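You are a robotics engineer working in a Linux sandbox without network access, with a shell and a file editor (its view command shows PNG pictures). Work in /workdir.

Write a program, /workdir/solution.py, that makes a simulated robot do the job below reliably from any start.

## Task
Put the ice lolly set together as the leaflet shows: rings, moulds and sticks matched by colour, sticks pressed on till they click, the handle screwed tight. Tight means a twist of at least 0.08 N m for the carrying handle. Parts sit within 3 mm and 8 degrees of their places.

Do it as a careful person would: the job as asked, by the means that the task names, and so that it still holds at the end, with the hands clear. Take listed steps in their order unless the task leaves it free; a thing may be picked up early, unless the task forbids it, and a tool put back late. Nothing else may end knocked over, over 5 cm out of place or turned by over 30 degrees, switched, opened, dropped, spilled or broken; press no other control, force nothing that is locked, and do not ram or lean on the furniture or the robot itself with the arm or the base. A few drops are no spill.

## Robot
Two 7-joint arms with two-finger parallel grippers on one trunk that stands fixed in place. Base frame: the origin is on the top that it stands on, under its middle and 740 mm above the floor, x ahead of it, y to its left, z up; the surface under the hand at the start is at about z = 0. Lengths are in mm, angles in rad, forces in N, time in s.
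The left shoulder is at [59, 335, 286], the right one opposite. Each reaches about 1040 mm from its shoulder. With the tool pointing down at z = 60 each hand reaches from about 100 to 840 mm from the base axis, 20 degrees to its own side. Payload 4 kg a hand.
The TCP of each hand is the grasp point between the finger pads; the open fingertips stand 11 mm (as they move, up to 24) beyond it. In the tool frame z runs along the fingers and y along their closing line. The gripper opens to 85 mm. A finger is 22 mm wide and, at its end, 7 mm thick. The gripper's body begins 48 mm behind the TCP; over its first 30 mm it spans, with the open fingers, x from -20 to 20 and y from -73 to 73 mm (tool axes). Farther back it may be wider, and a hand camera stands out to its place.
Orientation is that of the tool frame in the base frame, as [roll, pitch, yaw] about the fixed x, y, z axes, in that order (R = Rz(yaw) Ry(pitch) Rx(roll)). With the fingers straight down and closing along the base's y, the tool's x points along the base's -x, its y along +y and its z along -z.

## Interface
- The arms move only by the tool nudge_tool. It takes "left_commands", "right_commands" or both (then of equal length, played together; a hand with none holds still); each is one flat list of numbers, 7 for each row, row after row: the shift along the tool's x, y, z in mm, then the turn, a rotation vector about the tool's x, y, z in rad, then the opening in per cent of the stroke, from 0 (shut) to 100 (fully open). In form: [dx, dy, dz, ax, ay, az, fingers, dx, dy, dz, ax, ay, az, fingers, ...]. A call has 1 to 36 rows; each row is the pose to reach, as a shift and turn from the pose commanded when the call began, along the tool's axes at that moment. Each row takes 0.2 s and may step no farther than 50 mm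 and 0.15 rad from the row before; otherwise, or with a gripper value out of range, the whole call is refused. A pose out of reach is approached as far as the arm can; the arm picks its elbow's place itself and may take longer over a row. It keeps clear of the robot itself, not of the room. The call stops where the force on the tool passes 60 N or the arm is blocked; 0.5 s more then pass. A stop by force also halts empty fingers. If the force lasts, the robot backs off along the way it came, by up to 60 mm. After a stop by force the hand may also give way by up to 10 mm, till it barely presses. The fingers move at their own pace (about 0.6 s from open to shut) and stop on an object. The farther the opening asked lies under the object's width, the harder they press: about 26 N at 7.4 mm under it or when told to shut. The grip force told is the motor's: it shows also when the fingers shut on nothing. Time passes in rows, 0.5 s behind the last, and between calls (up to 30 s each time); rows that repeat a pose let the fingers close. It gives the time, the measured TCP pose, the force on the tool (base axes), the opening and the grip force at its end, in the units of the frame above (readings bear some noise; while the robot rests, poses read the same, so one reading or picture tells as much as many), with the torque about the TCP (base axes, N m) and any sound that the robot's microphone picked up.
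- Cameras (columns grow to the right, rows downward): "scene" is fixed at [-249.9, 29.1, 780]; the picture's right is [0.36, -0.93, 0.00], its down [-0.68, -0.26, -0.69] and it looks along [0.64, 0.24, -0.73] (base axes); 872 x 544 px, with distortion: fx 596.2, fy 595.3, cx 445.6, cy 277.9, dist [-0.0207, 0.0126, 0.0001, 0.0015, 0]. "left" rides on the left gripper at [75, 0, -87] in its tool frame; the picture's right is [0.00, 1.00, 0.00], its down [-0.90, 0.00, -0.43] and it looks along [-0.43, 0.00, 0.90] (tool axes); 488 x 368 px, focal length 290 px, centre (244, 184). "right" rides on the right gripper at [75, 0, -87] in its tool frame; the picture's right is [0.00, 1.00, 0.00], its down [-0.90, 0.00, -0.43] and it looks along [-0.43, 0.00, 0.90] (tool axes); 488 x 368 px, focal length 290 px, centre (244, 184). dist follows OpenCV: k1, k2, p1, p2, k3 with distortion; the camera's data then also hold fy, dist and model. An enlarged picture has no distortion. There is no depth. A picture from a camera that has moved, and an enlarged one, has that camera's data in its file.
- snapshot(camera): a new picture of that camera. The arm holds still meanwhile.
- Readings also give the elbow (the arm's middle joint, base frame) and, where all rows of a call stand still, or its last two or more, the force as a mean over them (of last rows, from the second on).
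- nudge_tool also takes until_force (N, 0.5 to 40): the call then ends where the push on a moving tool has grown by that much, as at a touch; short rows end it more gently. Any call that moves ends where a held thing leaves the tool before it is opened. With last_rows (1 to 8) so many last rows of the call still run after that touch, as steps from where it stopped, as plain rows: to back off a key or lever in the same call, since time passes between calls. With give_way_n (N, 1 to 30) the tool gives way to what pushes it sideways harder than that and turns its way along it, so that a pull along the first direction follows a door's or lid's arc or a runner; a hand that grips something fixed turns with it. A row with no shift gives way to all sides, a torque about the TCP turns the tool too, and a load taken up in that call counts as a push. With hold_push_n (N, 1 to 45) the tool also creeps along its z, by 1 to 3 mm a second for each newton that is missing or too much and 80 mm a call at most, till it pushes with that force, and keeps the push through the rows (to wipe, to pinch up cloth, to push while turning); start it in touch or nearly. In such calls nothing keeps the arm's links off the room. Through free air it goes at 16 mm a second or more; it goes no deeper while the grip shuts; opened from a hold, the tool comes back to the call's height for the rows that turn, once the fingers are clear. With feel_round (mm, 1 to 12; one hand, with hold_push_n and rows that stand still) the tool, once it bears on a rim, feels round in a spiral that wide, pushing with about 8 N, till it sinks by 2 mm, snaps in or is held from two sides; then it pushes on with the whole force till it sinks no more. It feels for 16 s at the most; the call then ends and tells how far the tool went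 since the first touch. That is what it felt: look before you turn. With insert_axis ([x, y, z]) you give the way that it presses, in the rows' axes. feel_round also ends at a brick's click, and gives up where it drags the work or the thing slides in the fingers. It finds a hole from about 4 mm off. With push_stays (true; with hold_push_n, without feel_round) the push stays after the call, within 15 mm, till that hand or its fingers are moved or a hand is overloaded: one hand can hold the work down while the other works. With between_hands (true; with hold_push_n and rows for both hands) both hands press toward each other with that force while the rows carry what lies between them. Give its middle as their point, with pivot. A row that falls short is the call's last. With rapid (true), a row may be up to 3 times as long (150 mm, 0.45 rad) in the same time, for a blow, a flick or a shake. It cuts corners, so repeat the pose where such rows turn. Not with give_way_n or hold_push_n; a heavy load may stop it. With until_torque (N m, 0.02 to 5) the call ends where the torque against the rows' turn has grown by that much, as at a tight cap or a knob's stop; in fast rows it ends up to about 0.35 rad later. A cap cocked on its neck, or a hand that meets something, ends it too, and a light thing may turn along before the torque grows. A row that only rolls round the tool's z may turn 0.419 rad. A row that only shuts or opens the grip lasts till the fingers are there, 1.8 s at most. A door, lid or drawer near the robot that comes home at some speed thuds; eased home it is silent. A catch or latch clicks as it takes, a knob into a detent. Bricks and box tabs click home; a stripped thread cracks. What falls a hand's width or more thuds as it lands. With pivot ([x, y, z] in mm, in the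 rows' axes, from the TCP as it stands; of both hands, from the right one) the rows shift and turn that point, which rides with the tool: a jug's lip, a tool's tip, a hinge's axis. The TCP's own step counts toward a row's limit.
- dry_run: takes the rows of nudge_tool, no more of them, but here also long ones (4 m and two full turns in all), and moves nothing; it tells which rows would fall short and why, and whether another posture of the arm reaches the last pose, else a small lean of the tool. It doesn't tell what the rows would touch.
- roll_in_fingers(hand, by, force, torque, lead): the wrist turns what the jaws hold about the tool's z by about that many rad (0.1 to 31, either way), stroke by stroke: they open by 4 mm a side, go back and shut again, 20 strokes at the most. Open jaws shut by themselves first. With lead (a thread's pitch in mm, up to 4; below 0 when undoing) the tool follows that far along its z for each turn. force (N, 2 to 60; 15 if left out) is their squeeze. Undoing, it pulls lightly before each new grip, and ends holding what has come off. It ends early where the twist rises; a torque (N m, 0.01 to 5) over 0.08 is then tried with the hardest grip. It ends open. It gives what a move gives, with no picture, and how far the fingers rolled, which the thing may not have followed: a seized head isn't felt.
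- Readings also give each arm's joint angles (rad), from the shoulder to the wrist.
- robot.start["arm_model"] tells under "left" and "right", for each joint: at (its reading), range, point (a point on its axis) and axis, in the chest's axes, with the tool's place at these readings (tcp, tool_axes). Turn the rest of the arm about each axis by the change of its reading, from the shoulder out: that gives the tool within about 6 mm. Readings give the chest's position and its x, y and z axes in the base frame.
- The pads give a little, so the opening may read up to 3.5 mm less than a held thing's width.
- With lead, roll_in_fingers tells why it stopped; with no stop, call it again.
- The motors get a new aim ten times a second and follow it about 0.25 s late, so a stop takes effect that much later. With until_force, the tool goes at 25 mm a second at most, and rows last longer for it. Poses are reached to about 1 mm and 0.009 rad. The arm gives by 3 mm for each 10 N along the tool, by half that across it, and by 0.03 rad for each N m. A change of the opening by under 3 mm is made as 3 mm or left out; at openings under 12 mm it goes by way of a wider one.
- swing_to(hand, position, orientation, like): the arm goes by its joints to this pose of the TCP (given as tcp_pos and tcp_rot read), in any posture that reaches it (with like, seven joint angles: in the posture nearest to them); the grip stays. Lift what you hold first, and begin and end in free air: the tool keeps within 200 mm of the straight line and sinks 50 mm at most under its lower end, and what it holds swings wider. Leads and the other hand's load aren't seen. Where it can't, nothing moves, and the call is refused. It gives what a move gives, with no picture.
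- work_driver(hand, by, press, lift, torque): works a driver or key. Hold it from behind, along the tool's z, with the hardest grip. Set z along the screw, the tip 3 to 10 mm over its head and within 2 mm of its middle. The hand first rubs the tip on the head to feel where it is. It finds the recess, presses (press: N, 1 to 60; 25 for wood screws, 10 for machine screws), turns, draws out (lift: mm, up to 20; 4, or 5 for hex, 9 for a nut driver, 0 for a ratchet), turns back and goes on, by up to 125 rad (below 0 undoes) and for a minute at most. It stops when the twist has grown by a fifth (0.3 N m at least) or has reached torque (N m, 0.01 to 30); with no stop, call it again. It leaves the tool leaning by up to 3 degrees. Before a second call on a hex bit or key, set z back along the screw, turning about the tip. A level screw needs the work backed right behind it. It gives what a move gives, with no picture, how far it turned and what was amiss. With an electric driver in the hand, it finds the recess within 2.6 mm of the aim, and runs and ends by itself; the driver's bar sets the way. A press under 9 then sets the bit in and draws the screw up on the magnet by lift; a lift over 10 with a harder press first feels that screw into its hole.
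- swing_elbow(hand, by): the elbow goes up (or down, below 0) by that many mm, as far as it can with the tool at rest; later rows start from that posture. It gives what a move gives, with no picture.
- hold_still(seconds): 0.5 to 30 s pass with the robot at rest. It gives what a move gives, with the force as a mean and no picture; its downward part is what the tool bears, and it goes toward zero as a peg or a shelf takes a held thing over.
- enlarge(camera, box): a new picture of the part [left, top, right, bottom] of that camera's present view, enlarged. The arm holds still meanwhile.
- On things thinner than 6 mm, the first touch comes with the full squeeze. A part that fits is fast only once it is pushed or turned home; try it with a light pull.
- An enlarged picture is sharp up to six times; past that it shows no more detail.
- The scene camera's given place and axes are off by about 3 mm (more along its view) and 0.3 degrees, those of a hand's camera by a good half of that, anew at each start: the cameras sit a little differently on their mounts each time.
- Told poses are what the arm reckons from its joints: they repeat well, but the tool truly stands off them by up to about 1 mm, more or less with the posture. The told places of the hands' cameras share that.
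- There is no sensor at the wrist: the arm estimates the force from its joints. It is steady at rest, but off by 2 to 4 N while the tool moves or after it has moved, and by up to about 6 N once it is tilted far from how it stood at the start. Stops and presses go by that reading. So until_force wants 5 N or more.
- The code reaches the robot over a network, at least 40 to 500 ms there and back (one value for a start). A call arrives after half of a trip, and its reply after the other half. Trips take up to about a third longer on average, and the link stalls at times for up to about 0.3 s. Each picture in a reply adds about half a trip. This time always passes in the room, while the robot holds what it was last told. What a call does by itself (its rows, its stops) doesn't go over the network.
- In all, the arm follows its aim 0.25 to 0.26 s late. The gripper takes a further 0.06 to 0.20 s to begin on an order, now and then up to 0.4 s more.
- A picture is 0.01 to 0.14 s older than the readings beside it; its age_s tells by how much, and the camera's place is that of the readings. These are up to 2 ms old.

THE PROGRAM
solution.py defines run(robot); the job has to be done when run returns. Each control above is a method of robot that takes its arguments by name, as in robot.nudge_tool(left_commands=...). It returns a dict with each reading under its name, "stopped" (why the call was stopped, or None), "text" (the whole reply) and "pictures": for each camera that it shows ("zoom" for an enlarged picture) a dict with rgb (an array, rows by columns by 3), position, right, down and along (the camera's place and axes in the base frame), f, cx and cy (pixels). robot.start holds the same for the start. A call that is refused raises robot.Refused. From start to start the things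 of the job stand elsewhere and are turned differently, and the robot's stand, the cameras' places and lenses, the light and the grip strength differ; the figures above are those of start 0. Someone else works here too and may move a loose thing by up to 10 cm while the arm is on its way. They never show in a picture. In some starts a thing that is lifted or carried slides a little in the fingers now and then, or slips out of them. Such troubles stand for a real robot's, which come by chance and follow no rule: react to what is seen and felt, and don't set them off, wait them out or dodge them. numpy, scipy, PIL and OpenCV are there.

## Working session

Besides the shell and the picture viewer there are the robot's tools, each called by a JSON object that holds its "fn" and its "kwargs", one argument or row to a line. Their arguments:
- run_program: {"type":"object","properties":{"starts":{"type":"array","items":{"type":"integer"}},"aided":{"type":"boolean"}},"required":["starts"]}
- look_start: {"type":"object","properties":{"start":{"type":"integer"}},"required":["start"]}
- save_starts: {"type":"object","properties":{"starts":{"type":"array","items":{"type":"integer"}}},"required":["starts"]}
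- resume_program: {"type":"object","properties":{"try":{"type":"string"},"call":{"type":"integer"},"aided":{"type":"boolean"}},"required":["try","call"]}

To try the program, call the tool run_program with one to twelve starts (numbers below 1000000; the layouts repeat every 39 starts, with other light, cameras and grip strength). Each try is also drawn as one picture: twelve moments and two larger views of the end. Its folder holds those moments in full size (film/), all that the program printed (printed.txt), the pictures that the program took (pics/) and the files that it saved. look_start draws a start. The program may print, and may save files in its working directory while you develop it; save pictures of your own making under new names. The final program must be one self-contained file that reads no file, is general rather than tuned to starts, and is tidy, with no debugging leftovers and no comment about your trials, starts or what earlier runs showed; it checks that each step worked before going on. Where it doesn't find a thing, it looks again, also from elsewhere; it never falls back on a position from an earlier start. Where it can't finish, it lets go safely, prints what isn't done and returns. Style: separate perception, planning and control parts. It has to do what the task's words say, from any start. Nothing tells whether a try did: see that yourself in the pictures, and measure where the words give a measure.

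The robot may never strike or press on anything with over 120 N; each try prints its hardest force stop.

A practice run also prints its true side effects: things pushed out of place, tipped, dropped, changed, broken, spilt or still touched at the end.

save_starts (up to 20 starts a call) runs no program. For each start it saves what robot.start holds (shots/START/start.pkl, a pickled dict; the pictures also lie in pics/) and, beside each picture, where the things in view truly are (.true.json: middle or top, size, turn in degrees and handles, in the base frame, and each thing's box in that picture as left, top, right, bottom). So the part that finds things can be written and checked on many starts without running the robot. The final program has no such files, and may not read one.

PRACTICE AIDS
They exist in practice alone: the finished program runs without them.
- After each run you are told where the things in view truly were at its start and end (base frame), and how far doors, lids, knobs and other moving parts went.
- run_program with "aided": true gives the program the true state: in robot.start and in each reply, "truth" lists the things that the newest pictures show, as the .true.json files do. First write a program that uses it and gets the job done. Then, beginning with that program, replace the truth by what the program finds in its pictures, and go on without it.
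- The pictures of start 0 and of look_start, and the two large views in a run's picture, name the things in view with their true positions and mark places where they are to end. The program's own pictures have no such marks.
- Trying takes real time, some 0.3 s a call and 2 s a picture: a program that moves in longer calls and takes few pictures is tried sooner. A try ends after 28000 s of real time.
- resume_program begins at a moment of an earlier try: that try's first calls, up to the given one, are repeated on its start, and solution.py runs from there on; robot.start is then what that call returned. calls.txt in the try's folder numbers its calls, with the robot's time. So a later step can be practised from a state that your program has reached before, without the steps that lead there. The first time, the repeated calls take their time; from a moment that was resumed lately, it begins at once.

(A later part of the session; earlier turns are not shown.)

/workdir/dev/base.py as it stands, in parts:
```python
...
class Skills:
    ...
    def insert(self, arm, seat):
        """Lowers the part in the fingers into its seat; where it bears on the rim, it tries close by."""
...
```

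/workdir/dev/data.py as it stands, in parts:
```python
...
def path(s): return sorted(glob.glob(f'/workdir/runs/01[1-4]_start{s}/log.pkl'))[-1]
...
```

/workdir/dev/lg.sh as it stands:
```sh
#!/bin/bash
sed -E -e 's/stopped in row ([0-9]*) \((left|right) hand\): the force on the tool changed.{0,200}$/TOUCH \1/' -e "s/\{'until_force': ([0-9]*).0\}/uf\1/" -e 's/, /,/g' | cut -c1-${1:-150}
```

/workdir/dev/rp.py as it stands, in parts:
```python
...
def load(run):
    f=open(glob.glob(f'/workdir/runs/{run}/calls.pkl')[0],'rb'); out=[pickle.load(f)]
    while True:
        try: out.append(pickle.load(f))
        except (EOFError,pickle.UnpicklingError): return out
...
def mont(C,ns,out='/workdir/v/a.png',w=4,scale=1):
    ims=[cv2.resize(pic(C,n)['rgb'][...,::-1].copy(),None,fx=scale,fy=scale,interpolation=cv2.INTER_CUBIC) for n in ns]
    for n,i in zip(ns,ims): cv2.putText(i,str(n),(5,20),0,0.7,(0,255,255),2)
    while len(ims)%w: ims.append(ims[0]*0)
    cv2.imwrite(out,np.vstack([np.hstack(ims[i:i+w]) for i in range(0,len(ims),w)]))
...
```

```bash
cd /workdir && ls runs | tail -8; ls runs/016_start11 | head; cat dev/data.py dev/t14.py dev/t6.py; grep -v '^   #' runs/016_start11/log.txt | head -90 | dev/lg.sh 190
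```

```text
013_start34
013_start35
014_start36
014_start37
014_start38
015_start11
015_start5
016_start11
calls.pkl
calls.txt
film
film.png
log.txt
pics
printed.txt
solution.py
import pickle, glob, json, numpy as np
def path(s): return sorted(glob.glob(f'/workdir/runs/01[1-4]_start{s}/log.pkl'))[-1]
def log(s): return pickle.load(open(path(s),'rb'))
def start(s): return pickle.load(open(f'/workdir/shots/{s}/start.pkl','rb'))
def truth(s):
    out={}
    for e in log(s):
        for t in e['truth'] or []:
            out[(t['name'],tuple(t['centre']))]=t
    for c in ['scene','left','right']:
        for t in json.load(open(f'/workdir/shots/{s}/pics/000_{c}.true.json'))['things']:
            out.setdefault((t['name'],tuple(t['centre'])),t)
    res=[]
    for k,t in sorted(out.items()):
        if not any(r['name']==t['name'] and np.linalg.norm(np.subtract(r['centre'],t['centre']))<4 for r in res): res.append(t)
    return res
def views(s,B):
    from scipy.spatial.transform import Rotation
    eyes={h:B.Eye() for h in B.HANDS}; out=[]
    for e in log(s)[:15]:
        h=e['hand']; r=e['readings']
        out.append(B.View(e['pic'],eyes[h],B.Pose(np.array(r[h+'_tcp_pos']),Rotation.from_euler('xyz',r[h+'_tcp_rot']).as_matrix()),r[h+'_grip_width']))
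    for e in eyes.values(): e.balance([v for v in out if v.eye is e])
    return out,eyes
def world(s,B):
    import types
    st=start(s); chest=B.Pose(np.array(st['chest position']),np.array(st['chest axes']).T)
    arms={h:types.SimpleNamespace(hand=h,kinematics=B.Kinematics(st['arm_model'][h],chest),joints=np.array(st[h+'_joint angles'])) for h in B.HANDS}
    sc=B.Scene([a.kinematics.column for a in arms.values()]); d=pickle.load(open(f'/workdir/v/scene{s}.pkl','rb'))
    sc.fixtures={k:B.Thing(k,'pale',B.Pose(*v)) for k,v in d['fixtures'].items()}
    sc.parts=[B.Thing(k,c,B.Pose(p,r)) for k,c,p,r in d['parts']]
    p,r,h=d['wall']; sc.surroundings=[B.TABLE,B.Box(B.Pose(p,r),h,None),*[B.Balls(*b) for b in d['clutter']]]; sc.bare=d['bare']
    sc.parts=[sc.settled(p,p) for p in sc.parts]
    return sc,arms
import sys,time; sys.path.insert(0,'dev')
import data,base as B
from base import *
def balls(w,held=None):
    c,r=gripper_balls(round(w))
    if held: k=held.skin(); c=np.vstack([c,k]); r=np.concatenate([r,np.full(len(k),2.)])
    return c,r
for s in map(int,sys.argv[1:]):
    sc,arms=data.world(s,B); pl=Planner(sc,arms); o=[]; t0=time.time(); tr=0; L=0
    for h in HANDS: arms[h].joints=PARKED
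    def go(h,q,b):
        global tr,L
        t=time.time(); r=pl.route(h,q,b); tr+=time.time()-t
        if r is None:
            sp=pl.space(h,sc.solids(),arms[other_hand(h)].joints); e=np.array([arms[h].joints,q]); o.append(f'NOROUTE {h} {e.round(2).tolist()} {sp.arm_gaps(e,b).round()} {sp.link_gaps(e).round()} {[arms[h].kinematics.forward(x).pos.round().tolist() for x in e]}')
        else: L+=sum(0.75+np.abs(a-b).max()/0.35 for a,b in zip(r,r[1:]))
        arms[h].joints=q
    for n in range(25):
        t=pl.next_transfer()
        if not t: break
        h=t.take.hand; p=t.take.part; oh=other_hand(h)
        if np.abs(arms[oh].joints-PARKED).max()>0.01: go(oh,PARKED,balls(30))
        go(h,t.take.backed,balls(t.take.opening)); sc.parts.remove(p); arms[h].joints=t.take.lifted
        held=p.carried(t.take.tool.inverse()); go(h,t.put.lifted,balls(t.take.hold.width,held)); arms[h].joints=t.put.backed
        sc.parts.append(p.placed(t.put.part.pose))
        if t.cost>3.5 or not t.seat:
            o.append(f"{p.kind[0]}{h[0].upper()}{np.degrees(t.take.hold.slant):.0f}"+('' if t.seat else f'>({t.put.part.middle[0]:.0f},{t.put.part.middle[1]:.0f})')+f":{t.take.cost:.1f}+{t.put.cost:.1f}")
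    print(s,len(sc.occupants()),f'n{n} {time.time()-t0:.0f}s/{tr:.0f}s swing{L:.0f}',*o,*[f'LEFT {p.name}{p.middle.round()} t{np.degrees(np.arccos(p.axis[2])):.0f} e{pl.effort_for(p,sc.solids(p)):.1f}' for p in sc.loose()],flush=True)
    if '-v' in __import__('os').environ.get('V',''):
        for p in sc.loose():
            so=sc.solids(p); T=pl.takes(p,all_holds(p.kind),so); print([(t.hand[0],round(np.degrees(t.hold.slant)),t.hold.width,round(t.cost,1)) for t in T])
            seat=pl.seats_for(p)[0]; g=sc.seated(seat); print(g.pose.pos.round())
            print('puts',sorted({(h[0],round(np.degrees(k.slant))) for h,k in pl.accesses(g,all_holds(p.kind),so,sift=True)}))
            for r in pl.rests(p,so):
                f=pl.transfer(T,r,so); on=pl.takes(r,all_holds(p.kind),so)
                print(r.middle.round(),r.axis.round(1),f and round(f.cost,1),sorted({(t.hand[0],round(np.degrees(t.hold.slant))) for t in on if abs(t.hold.slant)<1.4 and t.hold.width>12}))
import sys,time,pickle; sys.path.insert(0,'dev')
import data,cv2,numpy as np, base as B
from base import *
cv2.setNumThreads(1)
N={'stand':'lolly stand','leaflet':'lolly leaflet','stick board':'stick board','mould board':'mould board','mould':'lolly mould','stick':'lolly stick','handle':'carrying handle'}
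for s in map(int,sys.argv[1:]):
    views,eyes=data.views(s,B); TT=data.truth(s); T={t['name']:t for t in TT}
    t0=time.time(); sc=Scene([Turned(axial_pose((59,y,0)),COLUMN,None) for y in (335,-335)])
    sc.take_in(views,list(eyes.values())); t3=time.time()
    pickle.dump(dict(fixtures={k:(v.pose.pos,v.pose.rot) for k,v in sc.fixtures.items()},parts=[(p.kind,p.colour,p.pose.pos,p.pose.rot) for p in sc.parts],
      wall=(sc.surroundings[1].pose.pos,sc.surroundings[1].pose.rot,sc.surroundings[1].half),clutter=[(b.centres,b.radii) for b in sc.surroundings[2:]],bare=sc.bare),open(f'v/scene{s}.pkl','wb'))
    def err(p): return min(norm(p.middle-t['centre']) for t in TT if t['name']==N[p.kind])
    ps=sc.parts; e=np.array([err(p) for p in ps])
    bad=[f'{p.name}{p.middle.round()} e{x:.0f} s{p.support:.2f}' for p,x in zip(ps,e) if x>5]
    miss=[(t['name'],t['centre'],t['tilt']) for t in TT if t['name'] in('lolly mould','lolly stick','carrying handle') and min(norm(p.middle-t['centre']) for p in ps)>5]
    w=sc.surroundings[1]; n=w.pose.rot[:,1]
    print(s,f'{len(ps)} e{np.median(e):.1f} wall {np.degrees(np.arctan2(n[1],n[0])):.0f} {w.pose.pos@n-w.half[1]:.0f} bare {len(sc.bare)} clutter',[(len(b.centres),*b.centres.mean(0)[:2].round().tolist()) for b in sc.surroundings[2:]],*bad,*miss,flush=True)
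SURVEY 66s (26s) True 13 seated 0 ['blue mould 0.74','blue mould 0.75','green mould 0.71','red mould 0.68'] 295MB
PLAN 66s (0s) blue mould [544. 346.  44.] tilt1 left slant0 w36 open56 -> ('mould',5) cost 0.1+0.2
  part blue mould sup 0.79 moved [-1.1  1.   0.4] err [-1.2  1.2 -2.6]
  part blue mould sup 0.81 moved [ 0.5 -0.4  0.8] err [-0.6  0.9 -1.7]
  held sup 0.9 foot [ 0.3  0.2 71.9] moved [ 0.  -0.3 -2. ] axis [ 0.016 -0.006 -1.   ] err [-0.6  1.   0.7]
 onward (0s) blue mould [544. 346.  44.] tilt1 left slant1 w36 open56 -> ('mould',5) cost 0.0+0.2
  held sup 0.85 foot [-0.   0.3 72.7] moved [-0.3  0.2  0.7] axis [ 0.017 -0.002 -1.   ] err [0.3 0.6 0.6]
  stand True [321.7 288.4  -0.1] 51.3 sup 0.96 err [-0.3  0.4 -0.1]
  held sup 0.71 foot [ 1.9  0.1 72.1] moved [ 1.9 -0.3 -0.6] axis [-0.019 -0.003 -1.   ] err [ 0.2  0.3 -0.3]
  stand True [321.9 288.7  -0.1] 51.2 sup 0.97 err [-0.1  0.7 -0.1]
  held sup 0.66 foot [-4.2 -0.3 69.4] moved [-6.1 -0.4 -2.7] axis [ 0.129  0.    -0.992] err [0.1 0.3 2.4]
  stand True [322.1 288.8   0.1] 51.3 sup 0.96 err [0.1 0.8 0.1]
  part blue mould sup 0.84 moved [-1.1 -2.6 -0.2] err [-0.1  0.6  3.3]
PLAN 134s (0s) green mould [495. 496.  44.] tilt1 left slant0 w36 open56 -> ('mould',4) cost 0.1+0.4
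  part green mould sup 0.81 moved [-0.   1.2  0.3] err [-0.7  1.4 -2.4]
  part green mould sup 0.82 moved [-0.2 -0.3  1. ] err [-0.9  1.2 -1.4]
  held sup 0.89 foot [ 0.1 -0.5 73.7] moved [ 0.3 -1.  -0.8] axis [-0.016 -0.008 -1.   ] err [-0.3  1.5 -0.5]
 onward (0s) green mould [495. 496.  44.] tilt1 left slant1 w36 open56 -> ('mould',4) cost 0.0+0.4
  held sup 0.89 foot [-0.2 -0.3 73.7] moved [-0.3  0.1 -0. ] axis [-0.008 -0.007 -1.   ] err [ 0.3  1.6 -0.7]
  stand True [321.4 288.2   0.2] 50.7 sup 0.96 err [-0.6  1.2  0.2]
  held sup 0.59 foot [ 3.3 -0.6 74.7] moved [ 3.5 -0.2  1. ] axis [-0.012  0.003 -1.   ] err [ 0.6 -0.6  9.5]
  stand True [321.4 288.3   0.1] 50.7 sup 0.97 err [-0.6  1.3  0.1]
  held sup 0.57 foot [24.8 -1.1 64.5] moved [ 21.5  -0.6 -10.3] axis [-0.402  0.002 -0.916] err [ 1.4 -5.6 15.8]
  stand True [321.7 288.2  -0.2] 50.8 sup 0.97 err [-0.3  1.2 -0.2]
Trouble: the green mould doesn't go into its place
 onward (0s) green mould [495. 496.  44.] tilt1 left slant24 w36 open56 -> ('mould',4) cost 0.0+0.2
  held sup 0.9 foot [13.4 -0.  81.8] moved [-11.4   1.1  17.4] axis [-0.134 -0.003 -0.991] err [0.3 0.9 2.3]
  stand False [321.7 288.2  -0.2] 50.8 sup 0.97 err [ 10.7 -21.8  -0.2]
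Trouble: the stand isn't where it was
  held sup 0.84 foot [13.2  0.1 84.1] moved [-0.2  0.1  2.2] axis [-0.141 -0.004 -0.99 ] err [-0.4 -0.7 -0.5]
  held sup 0.88 foot [13.2  0.1 84.5] moved [ 0.  -0.1  0.4] axis [-0.141 -0.003 -0.99 ] err [-0.3 -0.1 -0.8]
  held sup 0.86 foot [13.2 -0.1 84.5] moved [ 0.  -0.2  0. ] axis [-0.148 -0.001 -0.989] err [-1.1  0.4 -1.1]
  held sup 0.9 foot [13.3 -0.8 84. ] moved [ 0.1 -0.7 -0.5] axis [-0.142  0.001 -0.99 ] err [-0.3  0.3 -0.1]
  held sup 0.9 foot [13.5 -0.3 84.1] moved [0.1 0.5 0.1] axis [-0.154 -0.007 -0.988] err [-0.4  1.1 -0.3]
  held sup 0.9 foot [12.9 -0.  84.4] moved [-0.5  0.3  0.4] axis [-0.147 -0.005 -0.989] err [ 0.8  1.  -0.1]
  held sup 0.9 foot [13.4 -0.2 83.9] moved [ 0.4 -0.2 -0.5] axis [-0.146 -0.    -0.989] err [ 0.2 -0.   0.4]
SURVEY 316s (24s) True 13 seated 1 ['green mould 0.41'] 295MB
 onward (0s) green mould [495. 496.  44.] tilt1 left slant8 w36 open56 -> ('mould',4) cost 0.0+1.8
  held sup 0.9 foot [13.4 -0.2 84.7] moved [-0.   0.   0.8] axis [-0.151  0.001 -0.989] err [ 0.  -0.8 -0.2]
  stand True [311.3 310.6  -0.2] 55.0 sup 0.93 err [ 0.3  0.6 -0.2]
  held sup 0.79 foot [13.8  0.4 84.6] moved [ 0.5  0.6 -0. ] axis [-0.162 -0.004 -0.987] err [-0.2 -1.1 -0.5]
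  stand True [311.3 310.6  -0. ] 54.9 sup 0.93 err [ 0.3  0.6 -0. ]
  held sup 0.69 foot [13.8  0.4 84.5] moved [-0.   0.  -0.2] axis [-0.164 -0.003 -0.986] err [-0.3 -0.9 -0.9]
  stand True [311.5 310.5   0.5] 54.9 sup 0.91 err [0.5 0.5 0.5]
  part green mould sup 0.82 moved [-0.  -1.1 -0.1] err [-0.2 -0.1 -0.1]
PLAN 369s (0s) red mould [385. 472.  39.] tilt0 left slant0 w36 open56 -> ('mould',3) cost 0.1+2.3
  part red mould sup 0.91 moved [-0.  -0.5 -0.4] err [ 0.1  0.9 -0.2]
  part red mould sup 0.9 moved [-0.  -0.1  0.5] err [0.1 0.9 0.3]
  held sup 0.9 foot [-0.6  0.  75.1] moved [-0.4  0.2 -0. ] axis [ 0.012  0.004 -1.   ] err [ 0.1 -0.1 -0.3]
 onward (0s) red mould [385. 472.  39.] tilt0 left slant1 w36 open56 -> ('mould',3) cost 0.0+2.3
  held sup 0.84 foot [ 0.3  0.1 74.8] moved [ 0.9  0.1 -0.3] axis [ 0.001  0.007 -1.   ] err [-0.   0.4  0.6]
  stand True [311.  310.6   0.1] 55.0 sup 0.98 err [0.  0.6 0.1]
  held sup 0.82 foot [ 0.3  0.3 74.5] moved [ 0.   0.2 -0.3] axis [ 0.004  0.005 -1.   ] err [-0.5  1.   1.4]
  stand True [311.4 310.6  -0.3] 55.1 sup 0.98 err [ 0.4  0.6 -0.3]
  held sup 0.67 foot [18.4  0.7 69.8] moved [18.1  0.4 -4.7] axis [-0.288  0.01  -0.957] err [-4.9  6.5  3.3]
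  stand True [311.6 310.7  -0.2] 55.1 sup 0.98 err [ 0.6  0.7 -0.2]
Trouble: the red mould doesn't go into its place
 onward (0s) red mould [385. 472.  39.] tilt0 left slant17 w36 open56 -> ('mould',3) cost 0.0+0.5
  held sup 0.9 foot [ 1.1 -0.9 72. ] moved [-17.4  -1.5   2.2] axis [-0.027  0.011 -1.   ] err [-0.1  0.7  0.9]
  stand True [311.  310.9   0.2] 55.1 sup 0.94 err [-1.   0.9  0.2]
  held sup 0.78 foot [ 1.6 -0.6 72.6] moved [0.5 0.2 0.6] axis [-0.045  0.006 -0.999] err [-1.3  0.7  0.2]
  stand True [311.4 310.9   0.3] 55.2 sup 0.93 err [-0.6  0.9  0.3]
  held sup 0.72 foot [-6.   0.5 70.9] moved [-7.5  1.1 -1.8] axis [ 0.114 -0.007 -0.994] err [-2.7  0.4  2. ]
  stand True [311.4 311.    0.2] 55.2 sup 0.92 err [-0.6  1.   0.2]
Trouble: the red mould doesn't go into its place
 onward (0s) red mould [385. 472.  39.] tilt0 left slant7 w36 open56 -> ('mould',3) cost 0.0+1.6
  held sup 0.71 foot [-3.  -0.2 68.9] moved [ 3.  -0.6 -1.9] axis [ 0.016  0.004 -1.   ] err [ 2.8  0.2 -1.1]
  stand True [312.3 310.6  -0.3] 55.3 sup 0.95 err [ 0.3  0.6 -0.3]
  held sup 0.82 foot [ 0.3  0.4 69. ] moved [3.3 0.5 0.1] axis [-0.039  0.001 -0.999] err [ 1.4  0.7 -1.3]
  stand True [312.3 310.8  -0.5] 55.3 sup 0.96 err [ 0.3  0.8 -0.5]
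  held sup 0.66 foot [ 0.3  0.1 68.9] moved [-0.  -0.3 -0.1] axis [-0.044  0.001 -0.999] err [ 1.4  0.7 -0.8]
  stand True [312.4 310.9  -0.4] 55.2 sup 0.95 err [ 0.4  0.9 -0.4]
Trouble: the red mould doesn't go into its place
 onward (0s) red mould [385. 472.  39.] tilt0 left slant3 w36 open56 -> ('mould',3) cost 0.0+2.2
Trouble: the arm can't take the way planned
 onward (0s) red mould [385. 472.  39.] tilt0 left slant3 w36 open56 -> ('mould',3) cost 0.0+2.0
Trouble: the arm can't take the way planned
 onward (0s) red mould [385. 472.  39.] tilt0 left slant3 w36 open56 -> ('mould',3) cost 0.0+2.9
  held sup 0.87 foot [-0.6  0.1 68.6] moved [-0.8  0.  -0.3] axis [-0.025 -0.    -1.   ] err [ 1.3  1.8 -1. ]
  stand True [312.5 312.4  -0.6] 54.7 sup 0.96 err [ 0.5  1.4 -0.6]
  held sup 0.76 foot [ 0.7  0.2 69.2] moved [1.2 0.  0.6] axis [-0.054  0.001 -0.999] err [ 1.3  1.1 -0.6]
  stand True [312.5 312.6  -0.8] 54.8 sup 0.97 err [ 0.5  1.6 -0.8]
  held sup 0.63 foot [ 0.9 -0.3 69. ] moved [ 0.3 -0.5 -0.2] axis [-0.059  0.006 -0.998] err [ 0.8  1.5 -1.2]
  stand True [312.7 312.6  -0.8] 54.8 sup 0.96 err [ 0.7  1.6 -0.8]
  part red mould sup 0.85 moved [ 0.3  0.9 -0.1] err [-0.1  1.3 -0.3]
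PLAN 883s (0s) red mould [494. 396.  47.] tilt1 left slant0 w36 open56 -> ('mould',0) cost 0.1+0.6
  part red mould sup 0.9 moved [ 0.1 -0.2  0. ] err [-0.4  0.4 -0.1]
  part red mould sup 0.95 moved [0.4 0.4 0. ] err [-0.   0.8 -0.1]
  held sup 0.9 foot [-0.7  0.3 74.9] moved [-0.8 -0.1  0.3] axis [-0.008 -0.007 -1.   ] err [-0.7  2.  -0.2]
 onward (0s) red mould [494. 396.  47.] tilt1 left slant1 w36 open56 -> ('mould',0) cost 0.0+0.5
```

View /workdir/start0/pics/000_scene.png

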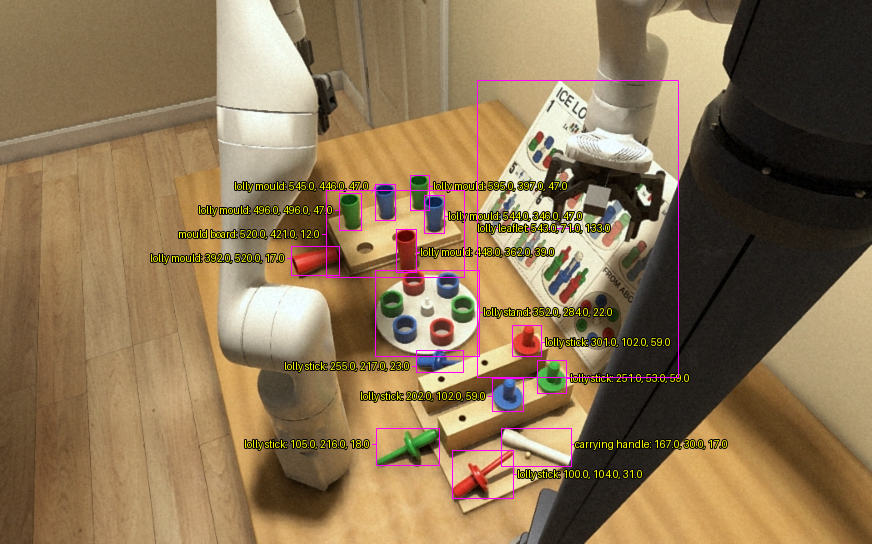

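```bash
cd /workdir && export OMP_NUM_THREADS=1 OPENBLAS_NUM_THREADS=1; grep -n 'PLAN 134s' -A32 runs/016_start11/log.txt | dev/lg.sh 130 | cut -d- -f2-; python3 - <<'E'
import sys; sys.path.insert(0,'dev')
import rp
C=rp.load('016_start11')
print([n for n in range(1,130) if C[n][0]=='snapshot'])
E
```

```text
> ('mould',4) cost 0.1+0.4
   #55 135s nudge l [385.9,298.5,191.3] F [-1.1,-0.4,0.3] Mz -0.08 w 56.8
   #56 138s swing l [493.4,497.2,188.8] F [-1.4,-1.2,0.5] Mz -0.11 w 56.8
  part green mould sup 0.81 moved [-0.   1.2  0.3] err [-0.7  1.4 -2.4]
   #59 141s nudge l [494.7,498.2,124.7] F [-0.1,-0.4,1.8] Mz -0.07 w 56.8 uf12
  part green mould sup 0.82 moved [-0.2 -0.3  1. ] err [-0.9  1.2 -1.4]
   #62 144s nudge l [495.3,497.7,81.4] F [-1.1,0.3,1.0] Mz -0.07 w 56.8 uf12
   #63 145s nudge l [495.2,497.6,81.2] F [-1.4,0.6,1.2] Mz -0.08 w 35.3
   #64 148s nudge l [495.0,497.2,191.3] F [-1.5,-0.4,0.0] Mz -0.06 w 35.3
  held sup 0.89 foot [ 0.1 -0.5 73.7] moved [ 0.3 -1.  -0.8] axis [-0.016 -0.008 -1.   ] err [-0.3  1.5 -0.5]
 onward (0s) green mould [495. 496.  44.] tilt1 left slant1 w36 open56 -> ('mould',4) cost 0.0+0.4
   #66 150s swing l [342.8,231.3,194.0] F [-0.5,0.6,1.0] Mz -0.26 w 35.3
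  held sup 0.89 foot [-0.2 -0.3 73.7] moved [-0.3  0.1 -0. ] axis [-0.008 -0.007 -1.   ] err [ 0.3  1.6 -0.7]
  stand True [321.4 288.2   0.2] 50.7 sup 0.96 err [-0.6  1.2  0.2]
   #68 153s nudge l [342.1,231.7,144.2] F [-1.8,-1.0,1.1] Mz -0.01 w 35.3 uf12
  held sup 0.59 foot [ 3.3 -0.6 74.7] moved [ 3.5 -0.2  1. ] axis [-0.012  0.003 -1.   ] err [ 0.6 -0.6  9.5]
  stand True [321.4 288.3   0.1] 50.7 sup 0.97 err [-0.6  1.3  0.1]
   #70 156s nudge l [341.1,234.6,118.7] F [-1.2,-0.4,0.4] Mz 0.02 w 35.3 uf12
  held sup 0.57 foot [24.8 -1.1 64.5] moved [ 21.5  -0.6 -10.3] axis [-0.402  0.002 -0.916] err [ 1.4 -5.6 15.8]
  stand True [321.7 288.2  -0.2] 50.8 sup 0.97 err [-0.3  1.2 -0.2]
   #72 157s nudge l [344.0,227.3,109.6] F [-1.3,-1.2,4.3] Mz -0.08 w 35.3 uf12
   #73 158s nudge l [343.0,228.7,108.6] F [-1.3,-1.7,3.7] Mz -0.26 w 35.3
   #74 160s nudge l [342.7,228.9,107.5] F [-1.0,1.0,2.6] Mz -0.2 w 35.3 uf9 TOUCH 4
   #75 160s nudge l [342.8,229.3,107.7] F [-1.7,-0.5,2.3] Mz -0.19 w 35.3
   #76 161s nudge l [342.9,229.4,107.8] F [-1.6,-0.4,2.5] Mz -0.18 w 35.3
   #77 163s nudge l [343.2,229.2,107.6] F [-2.1,1.1,2.2] Mz -0.1 w 35.3 uf9 TOUCH 4
   #78 163s nudge l [343.3,229.3,107.9] F [-2.6,-1.0,2.3] Mz -0.14 w 35.3
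   #79 164s nudge l [343.3,229.6,108.0] F [-2.1,-1.6,4.7] Mz -0.18 w 35.3
   #80 166s nudge l [343.6,229.8,107.7] F [-3.1,-1.3,1.9] Mz -0.05 w 35.3 uf9 TOUCH 5
   #81 166s nudge l [343.2,230.5,107.9] F [-2.0,-2.2,4.2] Mz -0.06 w 35.3
   #82 167s nudge l [343.0,230.4,107.9] F [-1.2,-1.5,4.0] Mz -0.07 w 35.3
   #83 169s nudge l [342.5,230.2,107.7] F [0.0,0.2,2.9] Mz -0.21 w 35.3 uf9 TOUCH 4
   #84 170s nudge l [342.4,230.1,107.7] F [0.7,0.2,5.0] Mz -0.23 w 35.3
[5, 7, 9, 11, 13, 16, 18, 22, 24, 26, 28, 30, 34, 37, 42, 44, 46, 48, 54, 57, 60, 65, 67, 69, 71]
```

```bash
cd /workdir && python3 - <<'E'
import sys; sys.path.insert(0,'dev')
import rp
C=rp.load('016_start11')
rp.mont(C,[65,67,69,71],w=2,scale=1.3)
print(C[69][2]['text'][:600])
E
```

```text
taken
```

View /workdir/v/a.png

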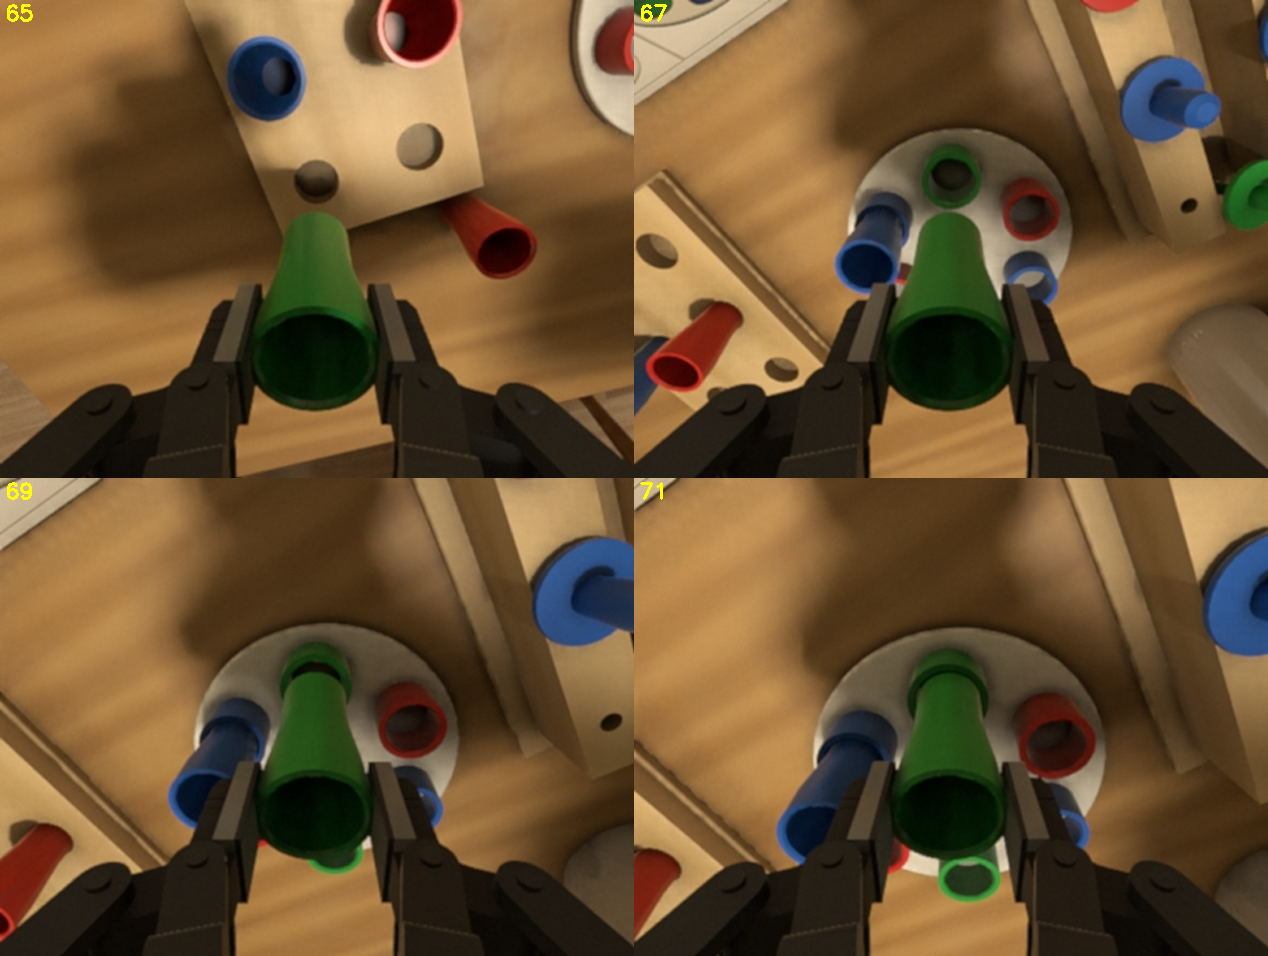

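```bash
cd /workdir && python3 - <<'E'
import sys; sys.path.insert(0,'dev')
import rp
C=rp.load('016_start11')
last=[n for n in range(1,len(C)) if C[n][0]=='snapshot']
seen=None
for n in last:
    h=[t for t in C[n][2].get('truth') or [] if t['name']=='carrying handle']
    if h and h[0]['centre']!=seen:
        seen=h[0]['centre']; print(n,{k:v for k,v in h[0].items() if k not in('box','name')})
import collections
print(collections.Counter(str(c[2])[:200] for c in C[1:] if isinstance(c[2],str)))
print(collections.Counter(str(c[2].get('heard')) for c in C[1:] if not isinstance(c[2],str)))
E
grep -n 'snap' runs/016_start11/log.txt | dev/lg.sh 170; grep -c . runs/016_start11/log.txt;  grep 'Trouble' runs/016_start11/log.txt | cut -c1-70 | sort | uniq -c
```

```text
5 {'centre': [132.0, -9.0, 18.0], 'size': [32.0, 32.0, 132.0], 'yaw': -162.0, 'tilt': 83, 'foot_top_z': [-6.0, 42.0]}
843 {'centre': [130.0, -5.0, 18.0], 'size': [32.0, 32.0, 132.0], 'yaw': 134.0, 'tilt': 82, 'foot_top_z': [-12.0, 47.0]}
1377 {'centre': [152.0, -27.0, 123.0], 'size': [32.0, 32.0, 132.0], 'yaw': 132.0, 'tilt': 82, 'foot_top_z': [94.0, 153.0]}
1381 {'centre': [480.0, 615.0, 204.0], 'size': [32.0, 32.0, 132.0], 'yaw': -101.0, 'tilt': 1, 'foot_top_z': [138.0, 270.0]}
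1383 {'centre': [479.0, 616.0, 155.0], 'size': [32.0, 32.0, 132.0], 'yaw': -101.0, 'tilt': 1, 'foot_top_z': [89.0, 221.0]}
1385 {'centre': [480.0, 615.0, 117.0], 'size': [32.0, 32.0, 132.0], 'yaw': -101.0, 'tilt': 0, 'foot_top_z': [51.0, 183.0]}
1391 {'centre': [480.0, 616.0, 101.0], 'size': [32.0, 32.0, 132.0], 'yaw': -102.0, 'tilt': 0, 'foot_top_z': [35.0, 167.0]}
Counter({'it found no way there; nothing moved': 3})
Counter({'None': 1587, 'snap': 6})
1121:   #1070 1629s nudge l [392.1,316.6,117.3] F [-2.3,-0.6,2.6] Mz -0.19 w 15.8 uf18 heard: snap TOUCH 8
1147:   #1093 1662s nudge l [307.4,262.2,118.2] F [-2.3,0.8,3.8] Mz -0.04 w 16.5 uf18 heard: snap TOUCH 7
1177:   #1120 1700s nudge l [293.6,366.3,119.0] F [-1.1,0.8,4.2] Mz 0.01 w 16.5 uf18 heard: snap TOUCH 7
1322:   #1269 2005s nudge l [505.0,558.9,127.8] F [-3.4,0.8,17.3] Mz -0.02 w 16.8 uf18 heard: snap
1354:   #1298 2045s nudge l [509.8,670.5,116.9] F [-1.9,1.8,4.2] Mz 0.06 w 16.5 uf18 heard: snap TOUCH 10
1421:   #1362 2136s nudge l [409.2,629.6,117.1] F [0.3,-0.2,7.4] Mz 0.04 w 15.8 uf18 heard: snap TOUCH 8
1595
      3 Trouble: the arm can't take the way planned
      2 Trouble: the blue mould doesn't go into its place
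      1 Trouble: the blue stick doesn't go into its place
      1 Trouble: the green mould doesn't go into its place
      1 Trouble: the hand was stopped: stopped in row 1 (left hand): the force
      1 Trouble: the hand was stopped: stopped in row 2 (left hand): the force
      7 Trouble: the handle isn't where it was
      3 Trouble: the red mould doesn't go into its place
      1 Trouble: the red stick isn't where it was put
      1 Trouble: the stand isn't where it was
```

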